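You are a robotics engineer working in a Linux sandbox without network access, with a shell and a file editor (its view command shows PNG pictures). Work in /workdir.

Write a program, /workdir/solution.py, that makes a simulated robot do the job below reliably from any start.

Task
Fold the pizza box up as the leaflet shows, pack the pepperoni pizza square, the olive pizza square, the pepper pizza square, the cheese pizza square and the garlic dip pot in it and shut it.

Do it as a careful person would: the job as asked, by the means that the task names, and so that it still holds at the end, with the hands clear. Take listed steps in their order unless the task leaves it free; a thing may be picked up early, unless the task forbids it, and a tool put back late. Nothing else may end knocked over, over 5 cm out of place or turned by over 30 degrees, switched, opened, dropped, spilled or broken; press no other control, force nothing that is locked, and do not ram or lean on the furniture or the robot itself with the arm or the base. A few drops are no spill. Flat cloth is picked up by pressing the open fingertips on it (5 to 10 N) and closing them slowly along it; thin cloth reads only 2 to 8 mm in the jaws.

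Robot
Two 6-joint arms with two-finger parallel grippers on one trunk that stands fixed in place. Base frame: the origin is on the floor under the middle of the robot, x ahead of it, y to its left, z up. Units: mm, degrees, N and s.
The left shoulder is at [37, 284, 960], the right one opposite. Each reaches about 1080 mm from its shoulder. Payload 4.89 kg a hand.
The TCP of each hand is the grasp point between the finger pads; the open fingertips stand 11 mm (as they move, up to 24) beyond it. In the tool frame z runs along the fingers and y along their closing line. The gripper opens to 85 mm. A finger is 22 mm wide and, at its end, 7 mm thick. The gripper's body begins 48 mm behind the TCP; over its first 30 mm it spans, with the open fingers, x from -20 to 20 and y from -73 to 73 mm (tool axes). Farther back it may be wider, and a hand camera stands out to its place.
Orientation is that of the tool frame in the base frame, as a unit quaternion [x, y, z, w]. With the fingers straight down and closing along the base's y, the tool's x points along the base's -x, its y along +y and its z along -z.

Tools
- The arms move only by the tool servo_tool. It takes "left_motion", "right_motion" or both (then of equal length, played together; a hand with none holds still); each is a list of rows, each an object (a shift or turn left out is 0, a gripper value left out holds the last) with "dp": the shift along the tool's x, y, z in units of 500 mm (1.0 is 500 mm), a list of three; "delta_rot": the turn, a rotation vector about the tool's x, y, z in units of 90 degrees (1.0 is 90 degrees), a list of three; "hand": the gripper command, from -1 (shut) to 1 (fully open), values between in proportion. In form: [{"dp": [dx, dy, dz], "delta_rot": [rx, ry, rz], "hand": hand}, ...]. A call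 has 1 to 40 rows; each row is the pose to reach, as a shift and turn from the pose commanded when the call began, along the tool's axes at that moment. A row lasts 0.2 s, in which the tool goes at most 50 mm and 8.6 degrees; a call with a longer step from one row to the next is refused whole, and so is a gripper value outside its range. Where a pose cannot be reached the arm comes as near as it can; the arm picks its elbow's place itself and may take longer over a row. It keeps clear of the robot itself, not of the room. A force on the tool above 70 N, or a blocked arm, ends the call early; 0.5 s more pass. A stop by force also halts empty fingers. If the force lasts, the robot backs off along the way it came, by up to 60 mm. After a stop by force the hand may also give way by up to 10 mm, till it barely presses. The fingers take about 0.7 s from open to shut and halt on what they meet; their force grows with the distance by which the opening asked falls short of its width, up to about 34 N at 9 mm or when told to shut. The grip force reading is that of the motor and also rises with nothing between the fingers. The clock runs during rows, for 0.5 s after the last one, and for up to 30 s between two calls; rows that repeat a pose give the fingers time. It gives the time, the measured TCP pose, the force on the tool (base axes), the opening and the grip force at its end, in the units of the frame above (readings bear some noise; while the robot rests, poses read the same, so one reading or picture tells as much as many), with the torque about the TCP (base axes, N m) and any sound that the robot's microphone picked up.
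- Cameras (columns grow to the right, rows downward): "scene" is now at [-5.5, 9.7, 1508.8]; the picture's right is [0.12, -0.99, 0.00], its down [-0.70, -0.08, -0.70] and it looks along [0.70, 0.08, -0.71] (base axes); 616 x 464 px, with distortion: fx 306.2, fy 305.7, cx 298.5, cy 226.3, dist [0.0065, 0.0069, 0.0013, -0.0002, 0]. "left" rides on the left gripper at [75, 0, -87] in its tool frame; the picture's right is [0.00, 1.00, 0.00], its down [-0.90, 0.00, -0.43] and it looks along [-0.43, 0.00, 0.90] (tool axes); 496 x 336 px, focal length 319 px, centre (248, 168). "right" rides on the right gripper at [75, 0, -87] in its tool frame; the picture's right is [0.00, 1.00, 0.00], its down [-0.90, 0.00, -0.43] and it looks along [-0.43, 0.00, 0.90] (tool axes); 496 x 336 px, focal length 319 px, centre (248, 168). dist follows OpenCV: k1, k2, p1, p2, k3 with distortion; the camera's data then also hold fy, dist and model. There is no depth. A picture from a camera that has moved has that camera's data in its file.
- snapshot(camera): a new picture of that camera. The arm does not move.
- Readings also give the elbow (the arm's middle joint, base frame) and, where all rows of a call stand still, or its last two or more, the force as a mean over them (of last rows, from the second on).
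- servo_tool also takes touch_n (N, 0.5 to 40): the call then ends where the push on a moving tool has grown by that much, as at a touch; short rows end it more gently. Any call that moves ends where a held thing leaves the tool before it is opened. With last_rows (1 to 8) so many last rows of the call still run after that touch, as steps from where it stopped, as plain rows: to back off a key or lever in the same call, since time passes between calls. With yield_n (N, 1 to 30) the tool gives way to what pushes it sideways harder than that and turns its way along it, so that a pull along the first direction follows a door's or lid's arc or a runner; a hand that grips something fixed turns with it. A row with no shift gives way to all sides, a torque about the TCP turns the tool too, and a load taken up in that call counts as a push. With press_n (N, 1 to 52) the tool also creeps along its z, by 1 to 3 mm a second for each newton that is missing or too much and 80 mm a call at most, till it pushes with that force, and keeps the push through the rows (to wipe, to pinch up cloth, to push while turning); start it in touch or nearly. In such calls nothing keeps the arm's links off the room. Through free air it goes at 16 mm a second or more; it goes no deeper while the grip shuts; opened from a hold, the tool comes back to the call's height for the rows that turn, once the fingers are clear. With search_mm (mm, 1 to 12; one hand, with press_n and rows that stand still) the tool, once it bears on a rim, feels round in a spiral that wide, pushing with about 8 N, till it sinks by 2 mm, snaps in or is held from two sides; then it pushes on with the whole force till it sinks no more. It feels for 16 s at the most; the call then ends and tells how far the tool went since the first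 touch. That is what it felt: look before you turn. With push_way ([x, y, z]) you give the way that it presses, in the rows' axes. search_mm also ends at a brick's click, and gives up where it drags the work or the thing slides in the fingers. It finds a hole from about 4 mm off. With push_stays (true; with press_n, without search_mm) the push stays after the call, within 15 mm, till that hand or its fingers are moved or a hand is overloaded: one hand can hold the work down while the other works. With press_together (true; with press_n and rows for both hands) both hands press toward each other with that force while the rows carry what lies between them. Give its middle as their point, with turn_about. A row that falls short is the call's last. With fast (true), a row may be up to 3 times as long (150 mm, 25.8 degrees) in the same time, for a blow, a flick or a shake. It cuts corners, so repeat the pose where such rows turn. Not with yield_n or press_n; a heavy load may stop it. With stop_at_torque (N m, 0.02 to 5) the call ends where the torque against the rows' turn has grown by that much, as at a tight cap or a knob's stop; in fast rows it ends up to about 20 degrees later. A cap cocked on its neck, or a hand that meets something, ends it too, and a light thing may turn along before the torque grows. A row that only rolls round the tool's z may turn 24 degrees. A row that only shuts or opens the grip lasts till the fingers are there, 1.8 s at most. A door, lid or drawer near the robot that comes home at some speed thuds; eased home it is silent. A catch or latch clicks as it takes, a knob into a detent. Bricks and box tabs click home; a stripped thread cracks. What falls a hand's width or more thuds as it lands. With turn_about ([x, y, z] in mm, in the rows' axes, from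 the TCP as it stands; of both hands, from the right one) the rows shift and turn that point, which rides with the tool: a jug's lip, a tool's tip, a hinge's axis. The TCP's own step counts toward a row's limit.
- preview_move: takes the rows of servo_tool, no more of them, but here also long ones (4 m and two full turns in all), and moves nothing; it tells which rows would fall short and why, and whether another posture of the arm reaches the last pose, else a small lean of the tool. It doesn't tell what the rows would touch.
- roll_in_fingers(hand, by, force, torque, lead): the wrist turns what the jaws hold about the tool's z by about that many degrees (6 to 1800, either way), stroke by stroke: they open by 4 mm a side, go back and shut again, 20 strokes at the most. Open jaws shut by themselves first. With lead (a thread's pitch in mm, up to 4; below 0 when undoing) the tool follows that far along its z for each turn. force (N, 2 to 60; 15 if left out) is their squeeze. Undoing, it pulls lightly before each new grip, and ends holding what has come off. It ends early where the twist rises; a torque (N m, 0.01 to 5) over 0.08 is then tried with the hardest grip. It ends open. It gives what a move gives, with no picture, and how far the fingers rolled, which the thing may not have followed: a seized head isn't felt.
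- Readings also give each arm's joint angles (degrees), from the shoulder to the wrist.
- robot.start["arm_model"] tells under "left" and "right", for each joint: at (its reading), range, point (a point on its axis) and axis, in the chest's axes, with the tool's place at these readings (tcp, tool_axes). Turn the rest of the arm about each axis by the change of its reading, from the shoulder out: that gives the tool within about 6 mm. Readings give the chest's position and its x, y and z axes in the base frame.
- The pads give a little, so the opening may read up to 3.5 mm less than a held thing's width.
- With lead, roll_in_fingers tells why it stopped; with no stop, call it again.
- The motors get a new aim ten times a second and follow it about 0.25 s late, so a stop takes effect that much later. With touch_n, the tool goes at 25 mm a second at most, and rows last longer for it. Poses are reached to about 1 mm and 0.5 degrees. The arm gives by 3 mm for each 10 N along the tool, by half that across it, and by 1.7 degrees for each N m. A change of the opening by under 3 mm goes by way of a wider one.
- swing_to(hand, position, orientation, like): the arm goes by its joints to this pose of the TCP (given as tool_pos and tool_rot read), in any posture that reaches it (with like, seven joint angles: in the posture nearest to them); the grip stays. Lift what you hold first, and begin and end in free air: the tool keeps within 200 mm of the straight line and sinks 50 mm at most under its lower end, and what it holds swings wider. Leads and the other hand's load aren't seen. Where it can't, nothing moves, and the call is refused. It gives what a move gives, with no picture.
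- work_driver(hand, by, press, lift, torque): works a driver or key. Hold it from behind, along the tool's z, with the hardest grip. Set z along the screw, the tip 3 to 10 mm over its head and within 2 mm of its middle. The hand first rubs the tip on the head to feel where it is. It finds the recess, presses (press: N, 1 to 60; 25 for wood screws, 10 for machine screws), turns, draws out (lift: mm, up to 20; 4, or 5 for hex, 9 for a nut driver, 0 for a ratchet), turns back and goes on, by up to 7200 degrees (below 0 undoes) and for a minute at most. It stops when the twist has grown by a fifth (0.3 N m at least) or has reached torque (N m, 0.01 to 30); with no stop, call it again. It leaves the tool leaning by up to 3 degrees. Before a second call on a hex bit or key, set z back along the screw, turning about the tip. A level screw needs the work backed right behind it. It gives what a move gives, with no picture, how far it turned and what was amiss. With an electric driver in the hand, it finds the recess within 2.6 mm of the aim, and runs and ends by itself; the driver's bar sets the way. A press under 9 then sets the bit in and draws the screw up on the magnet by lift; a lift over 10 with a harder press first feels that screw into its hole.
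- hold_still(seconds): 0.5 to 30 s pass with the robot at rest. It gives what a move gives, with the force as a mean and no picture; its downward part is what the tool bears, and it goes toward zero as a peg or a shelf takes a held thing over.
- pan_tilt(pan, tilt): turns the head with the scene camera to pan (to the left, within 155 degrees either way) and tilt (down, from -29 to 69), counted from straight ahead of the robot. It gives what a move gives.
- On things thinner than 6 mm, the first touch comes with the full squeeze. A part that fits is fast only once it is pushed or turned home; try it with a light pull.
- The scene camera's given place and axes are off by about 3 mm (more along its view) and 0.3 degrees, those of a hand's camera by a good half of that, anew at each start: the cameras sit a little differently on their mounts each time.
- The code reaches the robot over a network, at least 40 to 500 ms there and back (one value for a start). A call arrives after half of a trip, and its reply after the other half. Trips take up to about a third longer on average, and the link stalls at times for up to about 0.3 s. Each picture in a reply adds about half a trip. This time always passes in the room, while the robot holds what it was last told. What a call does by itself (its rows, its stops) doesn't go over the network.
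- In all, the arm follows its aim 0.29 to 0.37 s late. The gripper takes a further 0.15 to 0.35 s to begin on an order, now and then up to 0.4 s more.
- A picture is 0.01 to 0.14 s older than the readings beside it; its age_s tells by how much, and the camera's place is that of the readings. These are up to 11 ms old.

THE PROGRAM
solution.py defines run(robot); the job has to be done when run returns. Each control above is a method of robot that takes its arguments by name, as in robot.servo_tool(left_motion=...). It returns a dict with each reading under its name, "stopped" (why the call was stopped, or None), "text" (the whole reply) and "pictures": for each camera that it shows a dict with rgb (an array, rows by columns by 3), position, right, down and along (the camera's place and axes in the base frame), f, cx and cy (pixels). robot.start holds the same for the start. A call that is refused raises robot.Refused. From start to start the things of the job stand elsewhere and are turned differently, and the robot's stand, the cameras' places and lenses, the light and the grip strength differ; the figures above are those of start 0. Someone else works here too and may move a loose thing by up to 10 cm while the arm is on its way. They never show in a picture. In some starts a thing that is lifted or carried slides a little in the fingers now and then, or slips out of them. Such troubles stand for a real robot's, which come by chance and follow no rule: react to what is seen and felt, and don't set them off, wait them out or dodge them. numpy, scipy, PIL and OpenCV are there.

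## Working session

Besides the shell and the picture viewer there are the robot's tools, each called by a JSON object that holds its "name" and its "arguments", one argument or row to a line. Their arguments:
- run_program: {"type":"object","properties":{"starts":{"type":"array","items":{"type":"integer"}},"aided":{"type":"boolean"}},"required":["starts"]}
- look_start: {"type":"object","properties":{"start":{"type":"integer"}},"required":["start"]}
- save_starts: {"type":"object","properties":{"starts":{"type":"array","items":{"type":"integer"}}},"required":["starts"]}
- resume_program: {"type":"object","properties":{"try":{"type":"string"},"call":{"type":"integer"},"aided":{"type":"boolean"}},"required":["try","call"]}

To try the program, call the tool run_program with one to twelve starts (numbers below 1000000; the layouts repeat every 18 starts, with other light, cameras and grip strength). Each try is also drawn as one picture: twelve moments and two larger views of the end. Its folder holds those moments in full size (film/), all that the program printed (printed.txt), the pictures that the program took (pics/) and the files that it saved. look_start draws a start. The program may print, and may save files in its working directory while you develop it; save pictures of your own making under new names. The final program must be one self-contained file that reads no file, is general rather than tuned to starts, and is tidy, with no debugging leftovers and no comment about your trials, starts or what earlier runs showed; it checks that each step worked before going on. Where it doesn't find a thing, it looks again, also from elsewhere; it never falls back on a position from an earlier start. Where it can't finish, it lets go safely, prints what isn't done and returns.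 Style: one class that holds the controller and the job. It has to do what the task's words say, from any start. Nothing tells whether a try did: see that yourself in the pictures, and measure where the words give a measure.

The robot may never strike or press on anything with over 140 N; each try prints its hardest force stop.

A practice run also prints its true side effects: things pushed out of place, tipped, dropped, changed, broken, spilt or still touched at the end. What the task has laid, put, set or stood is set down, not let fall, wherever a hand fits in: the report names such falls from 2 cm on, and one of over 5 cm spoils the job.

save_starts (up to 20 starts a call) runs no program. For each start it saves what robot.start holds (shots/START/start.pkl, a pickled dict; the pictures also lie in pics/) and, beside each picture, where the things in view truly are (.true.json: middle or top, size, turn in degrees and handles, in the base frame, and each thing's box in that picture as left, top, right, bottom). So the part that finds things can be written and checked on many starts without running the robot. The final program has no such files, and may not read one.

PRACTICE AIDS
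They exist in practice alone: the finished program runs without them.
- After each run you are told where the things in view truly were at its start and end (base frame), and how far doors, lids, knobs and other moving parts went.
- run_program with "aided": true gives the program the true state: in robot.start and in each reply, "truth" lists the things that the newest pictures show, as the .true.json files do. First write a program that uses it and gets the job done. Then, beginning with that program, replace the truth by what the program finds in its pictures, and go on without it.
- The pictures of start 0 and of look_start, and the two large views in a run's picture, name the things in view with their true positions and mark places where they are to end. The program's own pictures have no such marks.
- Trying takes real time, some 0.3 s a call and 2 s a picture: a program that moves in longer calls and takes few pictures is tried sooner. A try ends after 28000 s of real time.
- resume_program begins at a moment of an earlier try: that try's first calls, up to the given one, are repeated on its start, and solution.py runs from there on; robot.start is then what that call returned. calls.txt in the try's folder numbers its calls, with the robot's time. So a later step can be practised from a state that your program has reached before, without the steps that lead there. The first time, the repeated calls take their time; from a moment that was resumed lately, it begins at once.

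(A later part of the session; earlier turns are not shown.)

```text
truly, parts that move: pizza box left side turns from 90 (shut) to 0 (open) degrees: 0 at the start, 0 to 145.7 on the way, 89.6 at the end; pizza box left back ear turns from 90 (shut) to 0 (open) degrees: 0 at the start, -26.3 to 164.9 on the way, 89.6 at the end; pizza box left front ear turns from 90 (shut) to 0 (open) degrees: -0 at the start, -26.3 to 164.3 on the way, 89.6 at the end; pizza box back wall turns from 90 (shut) to 0 (open) degrees: -0 at the start, -0 to 90.5 on the way, 87.6 at the end; pizza box front wall turns from 90 (shut) to 0 (open) degrees: -0 at the start, -0.1 to 91.9 on the way, 89.4 at the end; pizza box wall top turns from 90 (shut) to 0 (open) degrees: 0 at the start, 0 to 84.9 on the way, 84.2 at the end; pizza box right side turns from 90 (shut) to 0 (open) degrees: 0 at the start, 0 to 145.9 on the way, 89.6 at the end; pizza box inner wall turns from 90 (shut) to 0 (open) degrees: 0 at the start, 0 to 125.5 on the way, 94.9 at the end

start 67: the program ran to its end; ended at 685 s after 351 calls; force stops 0; side effects: none; picture: runs/048_start67/film.png
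truly, at the start (base frame, mm): pizza box middle [794.0, 83.0, 741.0], turned 18.0 degrees; pepperoni pizza square middle [949.0, -285.0, 754.0], turned 96.0 degrees; pizza box inside top [794.0, 84.0, 743.0], turned 18.0 degrees; olive pizza square middle [945.0, -197.0, 754.0], turned 91.0 degrees; pepper pizza square middle [849.0, -290.0, 754.0], turned 89.0 degrees; cheese pizza square middle [845.0, -202.0, 754.0], turned 95.0 degrees; garlic dip pot middle [750.0, -251.0, 754.0], turned 93.0 degrees; pizza box left back ear middle [641.0, 165.0, 741.0], turned to 0.0 degrees (shut 90.0, open 0.0); pizza box left side middle [680.0, 46.0, 741.0], turned to 0.0 degrees (shut 90.0, open 0.0); pizza box left lid wing middle [612.0, 286.0, 741.0], turned to 0.0 degrees (shut 90.0, open 0.0); pizza box back wall middle [756.0, 202.0, 741.0], turned to -0.0 degrees (shut 90.0, open 0.0); pizza box left front ear middle [719.0, -76.0, 741.0], turned to -0.0 degrees (shut 90.0, open 0.0); pizza box lid middle [719.0, 317.0, 741.0], turned to 0.0 degrees (shut 90.0, open 0.0); baking tray middle [850.0, -246.0, 744.0], turned 93.0 degrees; pizza box front wall middle [833.0, -37.0, 741.0], turned to -0.0 degrees (shut 90.0, open 0.0); pizza box lid flap middle [683.0, 427.0, 741.0], turned to 0.0 degrees (shut 90.0, open 0.0)
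truly, at the end (base frame, mm): pizza box middle [701.0, 19.0, 741.0], turned 9.0 degrees; pepperoni pizza square middle [743.0, 80.0, 753.0], turned -171.0 degrees; pizza box inside top [701.0, 21.0, 743.0], turned 9.0 degrees; olive pizza square middle [644.0, 64.0, 753.0], turned -171.0 degrees; pepper pizza square middle [759.0, -16.0, 753.0], turned -172.0 degrees; cheese pizza square middle [658.0, -32.0, 753.0], turned -172.0 degrees; garlic dip pot middle [700.0, 23.0, 753.0], turned 88.0 degrees
truly, parts that move: pizza box left back ear turns from 90 (shut) to 0 (open) degrees: 0 at the start, -22.4 to 165.2 on the way, 89.7 at the end; pizza box left side turns from 90 (shut) to 0 (open) degrees: 0 at the start, 0 to 144.3 on the way, 89.6 at the end; pizza box left lid wing turns from 90 (shut) to 0 (open) degrees: 0 at the start, 0 to 172 on the way, 95.6 at the end; pizza box back wall turns from 90 (shut) to 0 (open) degrees: -0 at the start, -0 to 90.5 on the way, 87.5 at the end; pizza box left front ear turns from 90 (shut) to 0 (open) degrees: -0 at the start, -22.5 to 163.9 on the way, 89.6 at the end; pizza box lid turns from 90 (shut) to 0 (open) degrees: 0 at the start, -0.3 to 94.4 on the way, 94.4 at the end; pizza box front wall turns from 90 (shut) to 0 (open) degrees: -0 at the start, -0.2 to 92.8 on the way, 89.5 at the end; pizza box lid flap turns from 90 (shut) to 0 (open) degrees: 0 at the start, -20.2 to 113.5 on the way, 83.9 at the end

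start 68: the program ran to its end; ended at 815 s after 373 calls; force stops 0; side effects: none; picture: runs/048_start68/film.png
truly, at the start (base frame, mm): pizza box middle [816.0, 113.0, 741.0], turned 37.0 degrees; pepperoni pizza square middle [722.0, -186.0, 754.0], turned -91.0 degrees; pizza box inside top [815.0, 114.0, 743.0], turned 37.0 degrees; olive pizza square middle [716.0, -273.0, 754.0], turned -96.0 degrees; pepper pizza square middle [822.0, -192.0, 754.0], turned -98.0 degrees; cheese pizza square middle [816.0, -280.0, 754.0], turned -92.0 degrees; garlic dip pot middle [916.0, -243.0, 754.0], turned -94.0 degrees; pizza box left back ear middle [645.0, 141.0, 741.0], turned to 0.0 degrees (shut 90.0, open 0.0); pizza box back wall middle [741.0, 213.0, 741.0], turned to -0.0 degrees (shut 90.0, open 0.0); pizza box left lid wing middle [578.0, 246.0, 741.0], turned to 0.0 degrees (shut 90.0, open 0.0); pizza box lid middle [669.0, 310.0, 741.0], turned to -0.0 degrees (shut 90.0, open 0.0); pizza box left side middle [720.0, 40.0, 741.0], turned to 0.0 degrees (shut 90.0, open 0.0); pizza box right back ear middle [838.0, 285.0, 741.0], turned to 0.0 degrees (shut 90.0, open 0.0); pizza box right lid wing middle [755.0, 379.0, 741.0], turned to 0.0 degrees (shut 90.0, open 0.0); pizza box lid flap middle [599.0, 403.0, 741.0], turned to 0.0 degrees (shut 90.0, open 0.0); pizza box right side middle [913.0, 185.0, 741.0], turned to 0.0 degrees (shut 90.0, open 0.0)
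truly, at the end (base frame, mm): pizza box middle [756.0, 32.0, 741.0], turned 9.0 degrees; pepperoni pizza square middle [798.0, 90.0, 753.0], turned 8.0 degrees; pizza box inside top [756.0, 34.0, 743.0], turned 9.0 degrees; olive pizza square middle [697.0, 73.0, 753.0], turned 9.0 degrees; pepper pizza square middle [813.0, -6.0, 753.0], turned 9.0 degrees; cheese pizza square middle [712.0, -20.0, 753.0], turned 9.0 degrees; garlic dip pot middle [753.0, 34.0, 753.0], turned -100.0 degrees
truly, parts that move: pizza box left back ear turns from 90 (shut) to 0 (open) degrees: 0 at the start, -25.2 to 163.1 on the way, 89.6 at the end; pizza box back wall turns from 90 (shut) to 0 (open) degrees: -0 at the start, -0.1 to 90.5 on the way, 87.5 at the end; pizza box left lid wing turns from 90 (shut) to 0 (open) degrees: 0 at the start, 0 to 172 on the way, 97.2 at the end; pizza box lid turns from 90 (shut) to 0 (open) degrees: -0 at the start, -0.3 to 94.4 on the way, 94.4 at the end; pizza box left side turns from 90 (shut) to 0 (open) degrees: 0 at the start, 0 to 145.4 on the way, 89.6 at the end; pizza box right back ear turns from 90 (shut) to 0 (open) degrees: 0 at the start, -24.9 to 165.3 on the way, 89.6 at the end; pizza box right lid wing turns from 90 (shut) to 0 (open) degrees: 0 at the start, 0 to 172 on the way, 96.2 at the end; pizza box lid flap turns from 90 (shut) to 0 (open) degrees: 0 at the start, -14.5 to 115.5 on the way, 85.3 at the end
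693s #321 the garlic dip pot is not in the fingers

start 69: the program ran to its end; ended at 683 s after 355 calls; force stops 0; side effects: none; picture: runs/048_start69/film.png
truly, at the start (base frame, mm): pizza box middle [799.0, 319.0, 741.0], turned 21.0 degrees; pepperoni pizza square middle [716.0, -19.0, 754.0], turned -89.0 degrees; pizza box inside top [799.0, 320.0, 743.0], turned 21.0 degrees; olive pizza square middle [713.0, -107.0, 754.0], turned -94.0 degrees; pepper pizza square middle [816.0, -23.0, 754.0], turned -96.0 degrees; cheese pizza square middle [813.0, -111.0, 754.0], turned -90.0 degrees; garlic dip pot middle [911.0, -70.0, 754.0], turned -92.0 degrees; pizza box left back ear middle [642.0, 393.0, 741.0], turned to 0.0 degrees (shut 90.0, open 0.0); pizza box left side middle [687.0, 276.0, 741.0], turned to 0.0 degrees (shut 90.0, open 0.0); pizza box back wall middle [754.0, 436.0, 741.0], turned to -0.0 degrees (shut 90.0, open 0.0); pizza box left lid wing middle [606.0, 512.0, 741.0], turned to 0.0 degrees (shut 90.0, open 0.0); pizza box left front ear middle [733.0, 157.0, 741.0], turned to -0.0 degrees (shut 90.0, open 0.0); baking tray middle [811.0, -67.0, 744.0], turned -92.0 degrees; pizza box lid middle [711.0, 549.0, 741.0], turned to 0.0 degrees (shut 90.0, open 0.0); pizza box front wall middle [844.0, 201.0, 741.0], turned to -0.0 degrees (shut 90.0, open 0.0); pizza box wall top middle [854.0, 176.0, 741.0], turned to 0.0 degrees (shut 90.0, open 0.0)
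truly, at the end (base frame, mm): pizza box middle [701.0, 207.0, 741.0], turned 8.0 degrees; pepperoni pizza square middle [745.0, 267.0, 753.0], turned 6.0 degrees; pizza box inside top [701.0, 208.0, 743.0], turned 8.0 degrees; olive pizza square middle [644.0, 249.0, 753.0], turned 7.0 degrees; pepper pizza square middle [756.0, 169.0, 753.0], turned 8.0 degrees; cheese pizza square middle [656.0, 154.0, 753.0], turned 8.0 degrees; garlic dip pot middle [701.0, 209.0, 753.0], turned -107.0 degrees; pizza box left back ear middle [619.0, 295.0, 766.0], turned to 89.6 degrees (shut 90.0, open 0.0); pizza box back wall middle [687.0, 308.0, 766.0], turned to 87.5 degrees (shut 90.0, open 0.0); pizza box left lid wing middle [611.0, 199.0, 767.0], turned to 96.2 degrees (shut 90.0, open 0.0); pizza box left side middle [605.0, 194.0, 766.0], turned to 89.6 degrees (shut 90.0, open 0.0); pizza box lid middle [700.0, 214.0, 786.0], turned to 94.4 degrees (shut 90.0, open 0.0); pizza box right back ear middle [757.0, 314.0, 766.0], turned to 89.6 degrees (shut 90.0, open 0.0)
truly, parts that move: pizza box left back ear turns from 90 (shut) to 0 (open) degrees: 0 at the start, -25.4 to 162.5 on the way, 89.6 at the end; pizza box left side turns from 90 (shut) to 0 (open) degrees: 0 at the start, 0 to 145.4 on the way, 89.6 at the end; pizza box back wall turns from 90 (shut) to 0 (open) degrees: -0 at the start, -0.1 to 90.5 on the way, 87.5 at the end; pizza box left lid wing turns from 90 (shut) to 0 (open) degrees: 0 at the start, 0 to 171.5 on the way, 96.2 at the end; pizza box left front ear turns from 90 (shut) to 0 (open) degrees: -0 at the start, -25.4 to 166.7 on the way, 89.6 at the end; pizza box lid turns from 90 (shut) to 0 (open) degrees: 0 at the start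, -0.1 to 94.4 on the way, 94.4 at the end; pizza box front wall turns from 90 (shut) to 0 (open) degrees: -0 at the start, -0.2 to 92.9 on the way, 89.4 at the end; pizza box wall top turns from 90 (shut) to 0 (open) degrees: 0 at the start, 0 to 85.9 on the way, 85.4 at the end

start 70: the program ran to its end; ended at 721 s after 379 calls; force stops 0; side effects: none; picture: runs/048_start70/film.png
truly, at the start (base frame, mm): pizza box middle [824.0, 221.0, 741.0], turned 23.0 degrees; pepperoni pizza square middle [748.0, -84.0, 754.0], turned -80.0 degrees; pizza box inside top [823.0, 223.0, 743.0], turned 23.0 degrees; olive pizza square middle [758.0, -171.0, 754.0], turned -85.0 degrees; pepper pizza square middle [847.0, -72.0, 754.0], turned -87.0 degrees; cheese pizza square middle [857.0, -159.0, 754.0], turned -81.0 degrees; garlic dip pot middle [949.0, -104.0, 754.0], turned -83.0 degrees; pizza box left back ear middle [664.0, 289.0, 741.0], turned to 0.0 degrees (shut 90.0, open 0.0); pizza box left lid wing middle [623.0, 407.0, 741.0], turned to 0.0 degrees (shut 90.0, open 0.0); baking tray middle [849.0, -116.0, 744.0], turned -83.0 degrees; pizza box left side middle [713.0, 174.0, 741.0], turned to 0.0 degrees (shut 90.0, open 0.0); pizza box back wall middle [774.0, 337.0, 741.0], turned to -0.0 degrees (shut 90.0, open 0.0); pizza box left front ear middle [763.0, 56.0, 741.0], turned to -0.0 degrees (shut 90.0, open 0.0); pizza box lid middle [727.0, 447.0, 741.0], turned to -0.0 degrees (shut 90.0, open 0.0)
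truly, at the end (base frame, mm): pizza box middle [749.0, 153.0, 741.0], turned 8.0 degrees; pepperoni pizza square middle [791.0, 213.0, 753.0], turned 7.0 degrees; pizza box inside top [748.0, 154.0, 743.0], turned 8.0 degrees; olive pizza square middle [690.0, 197.0, 753.0], turned 8.0 degrees; pepper pizza square middle [805.0, 114.0, 753.0], turned 8.0 degrees; cheese pizza square middle [704.0, 102.0, 753.0], turned 9.0 degrees; garlic dip pot middle [748.0, 157.0, 753.0], turned -94.0 degrees; pizza box left back ear middle [666.0, 240.0, 766.0], turned to 89.6 degrees (shut 90.0, open 0.0); pizza box back wall middle [734.0, 254.0, 766.0], turned to 87.5 degrees (shut 90.0, open 0.0)
truly, parts that move: pizza box left back ear turns from 90 (shut) to 0 (open) degrees: 0 at the start, -24.7 to 162.7 on the way, 89.6 at the end; pizza box left lid wing turns from 90 (shut) to 0 (open) degrees: 0 at the start, -0.4 to 172 on the way, 94.7 at the end; pizza box left side turns from 90 (shut) to 0 (open) degrees: 0 at the start, 0 to 145.2 on the way, 89.6 at the end; pizza box back wall turns from 90 (shut) to 0 (open) degrees: -0 at the start, -0 to 90.5 on the way, 87.5 at the end; pizza box left front ear turns from 90 (shut) to 0 (open) degrees: -0 at the start, -24.7 to 167.7 on the way, 89.6 at the end; pizza box lid turns from 90 (shut) to 0 (open) degrees: -0 at the start, -0.2 to 94.4 on the way, 94.4 at the end; pizza box right side turns from 90 (shut) to 0 (open) degrees: 0 at the start, 0 to 144.6 on the way, 89.6 at the end; pizza box right back ear turns from 90 (shut) to 0 (open) degrees: 0 at the start, -22.9 to 163.5 on the way, 89.5 at the end
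650s #347 the flap does not go in behind the front wall

start 71: the program ran to its end; ended at 687 s after 350 calls; force stops 0; side effects: none; picture: runs/048_start71/film.png
truly, at the start (base frame, mm): pizza box middle [779.0, 205.0, 741.0], turned -13.0 degrees; pepperoni pizza square middle [741.0, -66.0, 754.0], turned -85.0 degrees; pizza box inside top [779.0, 207.0, 743.0], turned -13.0 degrees; olive pizza square middle [745.0, -154.0, 754.0], turned -90.0 degrees; pepper pizza square middle [841.0, -62.0, 754.0], turned -92.0 degrees; cheese pizza square middle [845.0, -150.0, 754.0], turned -86.0 degrees; garlic dip pot middle [940.0, -103.0, 754.0], turned -88.0 degrees; pizza box left back ear middle [689.0, 354.0, 742.0], turned to 0.0 degrees (shut 90.0, open 0.0); pizza box left side middle [661.0, 232.0, 741.0], turned to -0.0 degrees (shut 90.0, open 0.0); pizza box back wall middle [806.0, 328.0, 741.0], turned to -0.0 degrees (shut 90.0, open 0.0); pizza box left lid wing middle [725.0, 473.0, 741.0], turned to 0.0 degrees (shut 90.0, open 0.0); baking tray middle [840.0, -107.0, 744.0], turned -88.0 degrees; pizza box left front ear middle [634.0, 107.0, 741.0], turned to -0.0 degrees (shut 90.0, open 0.0); pizza box lid middle [833.0, 446.0, 741.0], turned to 0.0 degrees (shut 90.0, open 0.0); pizza box inner wall middle [740.0, 29.0, 741.0], turned to 0.0 degrees (shut 90.0, open 0.0); pizza box front wall middle [752.0, 82.0, 741.0], turned to -0.0 degrees (shut 90.0, open 0.0)
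truly, at the end (base frame, mm): pizza box middle [750.0, 162.0, 741.0], turned 8.0 degrees; pepperoni pizza square middle [793.0, 221.0, 753.0], turned 6.0 degrees; pizza box inside top [749.0, 164.0, 743.0], turned 8.0 degrees; olive pizza square middle [691.0, 207.0, 753.0], turned 8.0 degrees; pepper pizza square middle [807.0, 126.0, 753.0], turned 7.0 degrees; cheese pizza square middle [706.0, 111.0, 753.0], turned 8.0 degrees; garlic dip pot middle [750.0, 166.0, 753.0], turned -95.0 degrees; pizza box left back ear middle [667.0, 250.0, 766.0], turned to 89.6 degrees (shut 90.0, open 0.0); pizza box back wall middle [735.0, 264.0, 766.0], turned to 87.5 degrees (shut 90.0, open 0.0); pizza box left lid wing middle [660.0, 154.0, 767.0], turned to 96.2 degrees (shut 90.0, open 0.0)
truly, parts that move: pizza box left back ear turns from 90 (shut) to 0 (open) degrees: 0 at the start, -23.2 to 164.5 on the way, 89.6 at the end; pizza box left side turns from 90 (shut) to 0 (open) degrees: -0 at the start, -0 to 144.6 on the way, 89.6 at the end; pizza box back wall turns from 90 (shut) to 0 (open) degrees: -0 at the start, -0 to 90.5 on the way, 87.5 at the end; pizza box left lid wing turns from 90 (shut) to 0 (open) degrees: 0 at the start, 0 to 172 on the way, 96.2 at the end; pizza box left front ear turns from 90 (shut) to 0 (open) degrees: -0 at the start, -23.3 to 162.6 on the way, 89.6 at the end; pizza box lid turns from 90 (shut) to 0 (open) degrees: 0 at the start, -0.1 to 94.4 on the way, 94.4 at the end; pizza box inner wall turns from 90 (shut) to 0 (open) degrees: 0 at the start, 0 to 127.3 on the way, 94.1 at the end; pizza box front wall turns from 90 (shut) to 0 (open) degrees: -0 at the start, -0.2 to 92.8 on the way, 89.4 at the end
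```

```bash
cd /workdir; ls; wc -l final.py; ls runs | tail -15
```

```text
__pycache__
b1.pkl
b1.py
b2.py
b3.py
b4.py
d2.py
dev.py
devtail.py
dr.py
dry.py
e1.py
e2.py
e3.py
e4.py
e5.py
e6.py
e7.py
ed1.py
ed2.py
ed3.py
ed4.py
ed5.py
ed6.py
f1.py
f2.py
f3.py
fd.py
fe.pkl
fe.py
fe2.pkl
fe2.py
final.py
final_v1.py
final_v2.py
final_v3.py
final_v4.py
fs.py
g1.py
g2.py
geo.py
job.py
job_aided_ok.py
l1.py
l2.py
lay.py
layouts.pkl
mk.py
off.py
pic.py
pics
r1.py
r2.py
r3.py
r4.py
runs
sheet.py
shots
show.py
solution.py
start0
t1.py
t2.py
t3.py
tr.py
tv.py
v
1270 final.py
045_start52
046_start52
047_start52
048_start54
048_start55
048_start56
048_start58
048_start59
048_start63
048_start66
048_start67
048_start68
048_start69
048_start70
048_start71
```

```bash
cd /workdir; sed -n 1,430p final.py
```

```text
"""Fold a pizza box up from its flat blank, pack it and shut it.

Box frame: the origin lies on the table under the middle of the box's floor, u runs across the
blank away from the robot, v along it (front wall at v < 0, lid at v > 0) and z up.
A pose is (TCP position, tool axes, opening of the jaws or None). Units: mm, degrees, N.
"""
import re
from collections import namedtuple
from functools import cache, partial

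import cv2
import numpy as np
from scipy.ndimage import gaussian_filter1d
from scipy.spatial.transform import Rotation

U, V, UP = np.eye(3)
HANDS = ("left", "right")
CAMERAS = ("scene", *HANDS)
ARM_BASE = {"left": np.array([60, 420, 960.0]), "right": np.array([60, -420, 960.0])}
REACH = 800                                   # longest span asked of upper arm and forearm
CAMERA_PLACE = np.array([75, 0, -87.0])       # hand camera, in the tool frame
CAMERA_AXIS = np.array([-0.43, 0, 0.903])
FRONT_CREASE = np.array([-100.5, 1.5])        # (v, z) of the line about which the front wall turns
USUAL_TABLE_HEIGHT = 740.0                    # where the measurement of the height begins
CARD_TONE = np.array([1, -1.35, 0.35], np.float32)    # mix of log colours that ignores shadows

POT = "garlic dip pot"
SLOTS = {"pepperoni pizza square": (51, 51), "olive pizza square": (-51, 51),
         "pepper pizza square": (51, -45), "cheese pizza square": (-51, -45), POT: (0, 3)}

Food = namedtuple("Food", "name top heading")         # middle of its top, heading of its short side


def sin(degrees):
    return np.sin(np.radians(degrees))


def cos(degrees):
    return np.cos(np.radians(degrees))


def unit(vector):
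    return np.asarray(vector, float) / np.linalg.norm(vector, axis=-1, keepdims=True)


def rot(axis, degrees):
    return Rotation.from_rotvec(unit(axis) * degrees, degrees=True).as_matrix()


def turn_between(first, second):
    """Rotation vector, in degrees and in the first frame, that leads to the second frame."""
    return Rotation.from_matrix(first.T @ second).as_rotvec(degrees=True)


def heading(axes):
    return np.degrees(np.arctan2(axes[1, 0], axes[0, 0]))


def frame(z, y):
    """Tool axes with the fingers along z, closing along y."""
    return np.stack([np.cross(y, z), y, z], axis=1).astype(float)


def lean(along=0, roll=0, across=0):
    """Tool axes in the box frame: fingers down and rolled, then tipped toward +v and toward -u."""
    return rot(U, along) @ rot(V, across) @ frame(-UP, V) @ rot(UP, roll)


def tip_length(opening):
    """How far the fingertips stand beyond the TCP."""
    return 24 - 58 * (0.996 - np.sqrt(1 - ((opening / 2 - 5.2) / 58) ** 2))


def stepped(opening):
    """An opening in steps of 4 mm: the jaws would make a smaller change by way of a wider opening."""
    return 4 * round(opening / 4)


def panel_way(angle):
    """Direction (inward, up) of a panel that is folded up by this angle."""
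    return np.array([-cos(angle), sin(angle)])


def refined(stages, parts):
    """A table of stages with each interval divided into so many parts."""
    return np.concatenate([np.linspace(a, b, parts, endpoint=False) for a, b in zip(stages, stages[1:])] + [stages[-1:]])


def rectangle(half_u, half_v):
    return np.array([(half_u, half_v), (-half_u, half_v), (-half_u, -half_v), (half_u, -half_v)], float)


class PizzaBoxJob:
    """Controller, eyes and job steps. A check that fails raises RuntimeError."""

    def __init__(self, robot):
        self.robot = robot
        self.now = robot.start
        self.aim = {hand: self.pose(hand) for hand in HANDS}
        self.clicks = 0
        self.holder = None                    # the hand that presses the box onto the table
        self.origin = np.array([0, 0, USUAL_TABLE_HEIGHT])
        self.axes = np.eye(3)
        self.box_seen = False
        self.lid_up = False
        self.panels = self.blank()
        self.bent = dict.fromkeys(self.panels, 0.0)
        self.table_edge = None                # a point on the table's front edge
        self.table_axes = None
        self.tray = None                      # middle and axes
        self.mounts = {camera: np.zeros(6) for camera in CAMERAS}     # measured shift and turn of each camera
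        self.taken_from = None                # while the right hand holds food, the pose at which it took it

    @staticmethod
    def blank():
        """The panels as they lie flat. Name: (parent, point on the crease, its axis, outline)."""
        def both_sides(*half):
            return list(half) + [(-u, v) for u, v in reversed(half)]

        panels = {
            "floor": (None, (0, 0), U, rectangle(96.5, 101.5)),
            "front": ("floor", (0, -101.5), -U, both_sides((96, -101.5), (96, -149.5))),
            "top": ("front", (0, -149.5), -U, both_sides((94, -149.5), (94, -156.3))),
            "inner": ("top", (0, -156.3), -U, both_sides(
                (93.4, -156.3), (90.4, -202.2), (69, -202.2), (69, -205), (36, -205), (36, -202.2))),
            "back": ("floor", (0, 101.5), U, both_sides((96, 101.5), (96, 149.5))),
            "lid": ("back", (0, 149.5), U, both_sides((93, 149.5), (93, 343.8))),
            "flap": ("lid", (0, 342.4), U, both_sides((86.8, 342.4), (75.8, 382.3))),
        }
        side = np.array([(96.5, -100), (144, -100), (144, 96), (96.5, 96)])
        ear = np.array([(99, 98), (142.2, 98), (142.2, 137), (132, 155.7), (99, 155.7)])
        wing = np.array([(93, 153), (117, 172.3), (131.7, 198.5), (131.7, 320.7), (93, 335.7)])
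        for su in (-1, 1):
            panels["side", su] = ("floor", (su * 96.5, 0), -su * V, side * (su, 1))
            panels["wing", su] = ("lid", (su * 92, 0), -su * V, wing * (su, 1))
            for sv in (-1, 1):
                panels["ear", su, sv] = (("side", su), (0, sv * 98 - 2), sv * U, ear * (su, sv) - (0, 2))
        return panels

    @staticmethod
    def check(condition, trouble):
        if not condition:
            raise RuntimeError(trouble)

    # ------------------------------------------------------------------ readings and frames

    def pose(self, hand):
        return np.array(self.now[hand + "_tool_pos"]), Rotation.from_quat(self.now[hand + "_tool_rot"]).as_matrix()

    def force(self, hand):
        """Force on the tool, in the box frame."""
        return self.axes.T @ self.now[hand + "_contact_force"]

    def opening(self, hand):
        return self.now[hand + "_width"]

    def tip(self, hand):
        """The point between the fingertips, in the box frame."""
        place, tool = self.pose(hand)
        return self.in_box(place + tip_length(self.opening(hand)) * tool[:, 2])

    def in_box(self, points):
        return (points - self.origin) @ self.axes

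    def in_base(self, points):
        return self.origin + np.asarray(points, float) @ self.axes.T

    def at(self, tip, tool, opening=0):
        """The pose for a fingertip point and tool axes that are given in the box frame."""
        tool = self.axes @ tool
        return self.in_base(tip) - tip_length(opening) * tool[:, 2], tool, opening

    def shifted(self, hand, shift=(0, 0, 0), opening=None):
        """The commanded pose, moved by a shift that is given in the box frame."""
        return self.aim[hand][0] + self.axes @ shift, self.aim[hand][1], opening

    @staticmethod
    def wrist(hand, place, tool):
        """For a pose: the span of the arm, and the tool's axes were the last joint at zero."""
        joint = place - 242.1 * tool[:, 2] - ARM_BASE[hand]
        offset = np.sign(ARM_BASE[hand][1]) * np.arcsin(133.3 / np.hypot(*joint[:2]))
        swing = np.arctan2(joint[1], joint[0]) + offset
        normal = np.array([-np.sin(swing), np.cos(swing), 0])
        link = unit(np.cross(tool[:, 2], normal))
        span = np.linalg.norm(np.cross(joint - 100 * link, normal))
        return span, frame(tool[:, 2], np.cross(link, tool[:, 2]))

    def span(self, hand, pose):
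        return self.wrist(hand, *pose[:2])[0]

    def reaching(self, hand, points, tool, offset):
        """The tool's axes, leaned as far as it takes to bring a point of the tool to all the points."""
        axis = np.cross(points[0] - ARM_BASE[hand], UP)
        for angle in range(0, 50, 3):
            leaned = rot(axis, angle) @ tool
            if all(self.span(hand, (point - leaned @ offset, leaned)) < REACH for point in points):
                break
        return leaned

    def within_reach(self, hand, tip, tools):
        """The first of the tool axes with which the fingertips reach a point, all in the box frame."""
        return next((tool for tool in tools if self.span(hand, self.at(tip, tool)) < REACH), tools[-1])

    # ------------------------------------------------------------------ motion

    def rows(self, hand, poses, step=45, turn=8, start=None):
        """Rows that lead in straight lines through the poses."""
        place, tool = (start or self.aim[hand])[:2]
        rows = []
        for goal, goal_tool, opening in poses:
            twist = turn_between(tool, goal_tool)
            count = int(np.ceil(max(1, np.linalg.norm(goal - place) / step, np.linalg.norm(twist) / turn)))
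            for part in np.arange(1, count + 1) / count:
                partway = Rotation.from_rotvec(twist * part, degrees=True).as_matrix()
                rows.append((place + (goal - place) * part, tool @ partway, opening))
            place, tool = goal, goal_tool
        return rows

    def route(self, hand, poses):
        """Rows through free air that roll the tool the way round which the last joint allows."""
        place, tool = self.aim[hand]
        rows = []
        for goal, goal_tool, opening in poses:
            zero, goal_zero = self.wrist(hand, place, tool)[1], self.wrist(hand, goal, goal_tool)[1]
            roll, goal_roll = heading(zero.T @ tool), heading(goal_zero.T @ goal_tool)
            twist = turn_between(zero, goal_zero)
            turning = np.linalg.norm(twist + (goal_roll - roll) * UP)
            count = int(np.ceil(max(1, np.linalg.norm(goal - place) / 45, turning / 8)))
            for part in np.arange(1, count + 1) / count:
                partway = zero @ Rotation.from_rotvec(twist * part, degrees=True).as_matrix()
                rows.append((place + (goal - place) * part, partway @ rot(UP, roll + (goal_roll - roll) * part), opening))
            place, tool = goal, goal_tool
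        return rows

    def play(self, motions, **options):
        """Play a list of poses for each hand named. Tells whether the move ended at a touch."""
        while any(motions.values()):
            motions = {hand: self.rows(hand, poses, 48, 8.4) for hand, poses in motions.items()}
            length = max(len(rows) for rows in motions.values())
            motions = {hand: rows + rows[-1:] * (length - len(rows)) for hand, rows in motions.items()}
            self.send({hand: rows[:40] for hand, rows in motions.items()}, options)
            stopped, done = self.now["stopped"], 40
            if stopped and "as was asked" in stopped:
                return True
            if stopped:
                self.check("held thing left" in stopped, stopped)
                done = int(re.search(r"row (\d+)", stopped).group(1))
                done -= done == length > 1
            self.check("out of reach" not in self.now["text"], "a pose is out of reach")
            motions = {hand: rows[done:] for hand, rows in motions.items()}
        return False

    def send(self, motions, options):
        """Make one call of servo_tool and keep track of the commanded poses."""
        arguments = dict(options)
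        for hand, rows in motions.items():
            place, tool = self.aim[hand]
            arguments[hand + "_motion"] = [
                {"dp": list(tool.T @ (goal - place) / 500), "delta_rot": list(turn_between(tool, goal_tool) / 90),
                 **({} if opening is None else {"hand": float(np.clip(opening / 42.5 - 1, -1, 1))})}
                for goal, goal_tool, opening in rows]
        self.now = self.robot.servo_tool(**arguments)
        self.clicks += " ".join(re.findall(r"heard:.*", self.now["text"])).count("click")
        stopped = self.now["stopped"] or ""
        for hand, rows in motions.items():
            goal, goal_tool, _ = rows[-1]
            place, tool = self.pose(hand)
            force = np.array(self.now[hand + "_contact_force"])
            if "the measured one" in stopped or "out of reach" in self.now["text"]:
                self.aim[hand] = place, tool
            elif stopped or "press_n" in options:
                give = tool @ (tool.T @ force * (0.15, 0.15, 0.3))
                self.aim[hand] = place - give, goal_tool if np.linalg.norm(turn_between(tool, goal_tool)) < 1.7 else tool
            elif np.linalg.norm(force) < 2 and not options:
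                error = place - goal
                self.aim[hand] = goal + error * (1 if np.linalg.norm(error) > 3 else 0.5), goal_tool
            else:
                self.aim[hand] = goal, goal_tool

    def move(self, hand, poses, step=45, turn=8, **options):
        return self.play({hand: self.rows(hand, poses, step, turn)}, **options)

    def travel(self, hand, *poses):
        self.play({hand: self.route(hand, poses)})

    def feel(self, hand, pose, newtons):
        """Move slowly toward a pose. Tells whether something was touched on the way."""
        return self.move(hand, [pose], step=4, touch_n=newtons)

    def press(self, hand, newtons, way=-UP, shift=(0, 0, 0), rows=7):
        """Push along a way of the box frame, and keep the push up after the call."""
        pose = self.shifted(hand, shift)
        self.play({hand: [pose] * rows}, press_n=newtons, push_stays=True, push_way=list(pose[1].T @ self.axes @ way))

    def rise(self, hand, height, opening=None):
        """Go straight up until the fingertips are that high over the table."""
        rest = max(20, height - self.tip(hand)[2])
        self.move(hand, [self.shifted(hand, 20 * UP, opening), self.shifted(hand, rest * UP, opening)], step=30)
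        self.aim[hand] = self.pose(hand)

    # ------------------------------------------------------------------ pictures

    def picture(self, camera):
        picture = dict(self.robot.snapshot(camera=camera)["pictures"][camera])
        picture["log"] = np.log(cv2.GaussianBlur(picture["rgb"].astype(np.float32), (0, 0), 0.7) + 4)
        picture["axes"] = np.stack([picture["right"], picture["down"], picture["along"]], axis=1)
        picture["camera"] = camera
        self.remount(picture, self.mounts[camera])
        return picture

    @staticmethod
    def remount(picture, change):
        """Shift and turn a picture's camera along its own axes."""
        picture["position"] = picture["position"] + picture["axes"] @ change[:3]
        picture["axes"] = picture["axes"] @ Rotation.from_rotvec(change[3:]).as_matrix()

    @staticmethod
    def pixels(picture, points):
        seen = (points - picture["position"]) @ picture["axes"]
        x, y = np.moveaxis(seen[..., :2] / np.maximum(seen[..., 2:], 10), -1, 0)
        k1, k2, p1, p2, _ = picture.get("dist", np.zeros(5))
        r2 = x * x + y * y
        gain = 1 + k1 * r2 + k2 * r2 * r2
        x, y = x * gain + 2 * p1 * x * y + p2 * (r2 + 2 * x * x), y * gain + p1 * (r2 + 2 * y * y) + 2 * p2 * x * y
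        focal = picture["f"], picture.get("fy", picture["f"])
        return np.stack([x, y], axis=-1) * focal + (picture["cx"] - 0.5, picture["cy"] - 0.5)

    def colours(self, picture, points):
        """Log colours at a two-dimensional array of points; zero outside the picture."""
        return cv2.remap(picture["log"], self.pixels(picture, points).astype(np.float32), None, cv2.INTER_LINEAR)

    @staticmethod
    def grid(middle, half_u, half_v, pitch, axes=np.eye(3)):
        """Points of a level grid; rows run along u, columns along v."""
        u, v = (np.arange(-round(half / pitch), round(half / pitch) + 1) * pitch for half in (half_u, half_v))
        return middle + u[:, None, None] * axes[:, 0] + v[None, :, None] * axes[:, 1]

    @staticmethod
    def filled(polygons, half, pitch):
        """Cover of the cells of a square grid by polygons that are given from its middle."""
        cells = round(half / pitch)
        mask = np.zeros((3 * (2 * cells + 1),) * 2, np.uint8)
        for polygon in polygons:
            corners = (polygon[:, 1::-1] / pitch + cells) * 3 + 1
            cv2.fillPoly(mask, [np.round(corners * 16).astype(np.int32)], 255, shift=4)
        return cv2.resize(mask, None, fx=1 / 3, fy=1 / 3, interpolation=cv2.INTER_AREA).astype(np.float32) / 255

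    @staticmethod
    def match(evidence, stencil, headings):
        """For each cell the best score and heading. A stencil gives the areas that should be high and low."""
        scores = []
        for angle in headings:
            high, low = stencil(angle)
            kernel = high / high.sum() - low / low.sum()
            scores.append(cv2.filter2D(evidence.astype(np.float32), -1, kernel, borderType=cv2.BORDER_CONSTANT))
        return np.max(scores, axis=0), np.asarray(headings)[np.argmax(scores, axis=0)]

    def table_map(self, scene):
        """The table's plane from above: points, and card tone and brightness compared with the bare table."""
        points = self.grid(np.array([750, 150, self.origin[2]]), 500, 750, 5)
        colours = self.colours(scene, points)
        tone, light = colours @ CARD_TONE, colours[..., 1]
        bright = light > np.percentile(light, 85)
        return points, tone - np.percentile(tone[bright], 40), light - np.median(light[bright])

    # ------------------------------------------------------------------ finding the box

    def shape(self):
        """The panels as they are folded now. Name: (corners in the box frame, normal, lies flat)."""
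        placed, shape = {None: (np.eye(3), 1.5 * UP, True)}, {}
        for name, (parent, crease, axis, outline) in self.panels.items():
            turn, shift, flat = placed[parent]
            fold, crease = rot(axis, self.bent[name]), np.array([*crease, 0])
            turn, shift, flat = turn @ fold, shift + turn @ (crease - fold @ crease), flat and not self.bent[name]
            placed[name] = turn, shift, flat
            shape[name] = np.array(outline) @ turn[:, :2].T + shift, turn[:, 2], flat
        return shape

    def search_box(self, scene):
        """Match the box's silhouette on the table. Takes the best place, unless the known one does as well."""
        points, tone, light = self.table_map(scene)
        evidence = np.clip(tone / 0.045 - 1, -1, 1) * ((light > -1.7) & (abs(tone - 0.05) < 0.17))
        outlines = [corners for corners, _, _ in self.shape().values()]

        def stencil(angle):
            eye = scene["position"] - self.origin
            turned = [corners @ rot(UP, angle).T for corners in outlines]
            inside = self.filled([eye + (c - eye) * eye[2] / (eye[2] - c[:, 2:]) for c in turned], 650 if self.bent["back"] else 430, 5)
            return inside, cv2.dilate(inside, np.ones((11, 11))) - inside

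        yaw, seen, distance = heading(self.axes), self.box_seen, np.linalg.norm(points - self.origin, axis=-1)
        for _ in range(2):
            score, angle = self.match(evidence, stencil, yaw + (np.arange(-42, 43, 3) if seen else np.arange(-75, 76, 3)))
            score[seen & (distance > 160)] = 0
            best = np.unravel_index(score.argmax(), score.shape)
            if score[best] < 0.6 or seen and score[(distance < 9) & (abs(angle - yaw) < 4)].max(initial=0) > 0.88 * score[best]:
                break
            self.origin, self.axes, self.box_seen = points[best], rot(UP, angle[best]), True
        return score[best] > 0.6

    def silhouette(self, picture, names):
        """Where the panels named make the box's outline: points, outward normals, card thickness and size of a pixel."""
        cover = np.zeros(picture["log"].shape[:2], np.uint8)
        points, normals, thickness = [], [], []
        for name, (corners, normal, _) in self.shape().items():
            corners = self.in_base(corners)
            cv2.fillPoly(cover, [np.clip(self.pixels(picture, corners), -9999, 9999).round().astype(np.int32)], 1)
            for start, end in zip(corners, np.roll(corners, 1, axis=0)) if name in names else ():
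                along = np.arange(4, np.linalg.norm(end - start) - 3.9, 4)
                out = unit(np.cross(end - start, start - picture["position"]))
                out *= np.sign(out @ (start - corners.mean(axis=0)))
                points += list(start + unit(end - start) * along[:, None])
                normals += [out] * len(along)
                thickness += [1.5 * abs(out @ self.axes @ normal)] * len(along)
        points, normals, thickness = np.array(points), np.array(normals), np.array(thickness)
        pitch = np.maximum((points - picture["position"]) @ picture["along"], 100) / picture["f"]
        beyond = self.pixels(picture, points + normals * (np.array([0.5, 4])[:, None] + 1.5 * pitch)[..., None])
        free = ~cv2.remap(cover, beyond.astype(np.float32), None, cv2.INTER_NEAREST, borderValue=1).any(axis=0)
        return points[free], normals[free], thickness[free], pitch[free]

    def find_edges(self, picture, leeway):
        """Points on the outline of the flat or locked panels, their normals, how far out the edge is seen, and weights."""
        locked = ["front", "top", ("side", -1), ("side", 1)] if self.bent["inner"] > 80 else []
        points, normals, thickness, pitch = self.silhouette(picture, locked + [name for name, (*_, flat) in self.shape().items() if flat])
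        if len(points) < 10:
            return points[:0], normals[:0], pitch[:0], pitch[:0]
        pixel = np.median(pitch)
        reach = int(2 * leeway / pixel) + 1
        across = np.arange(-reach - 8, reach + 9) * pixel / 2
        colours = self.colours(picture, points[:, None] + normals[:, None] * across[:, None])
```

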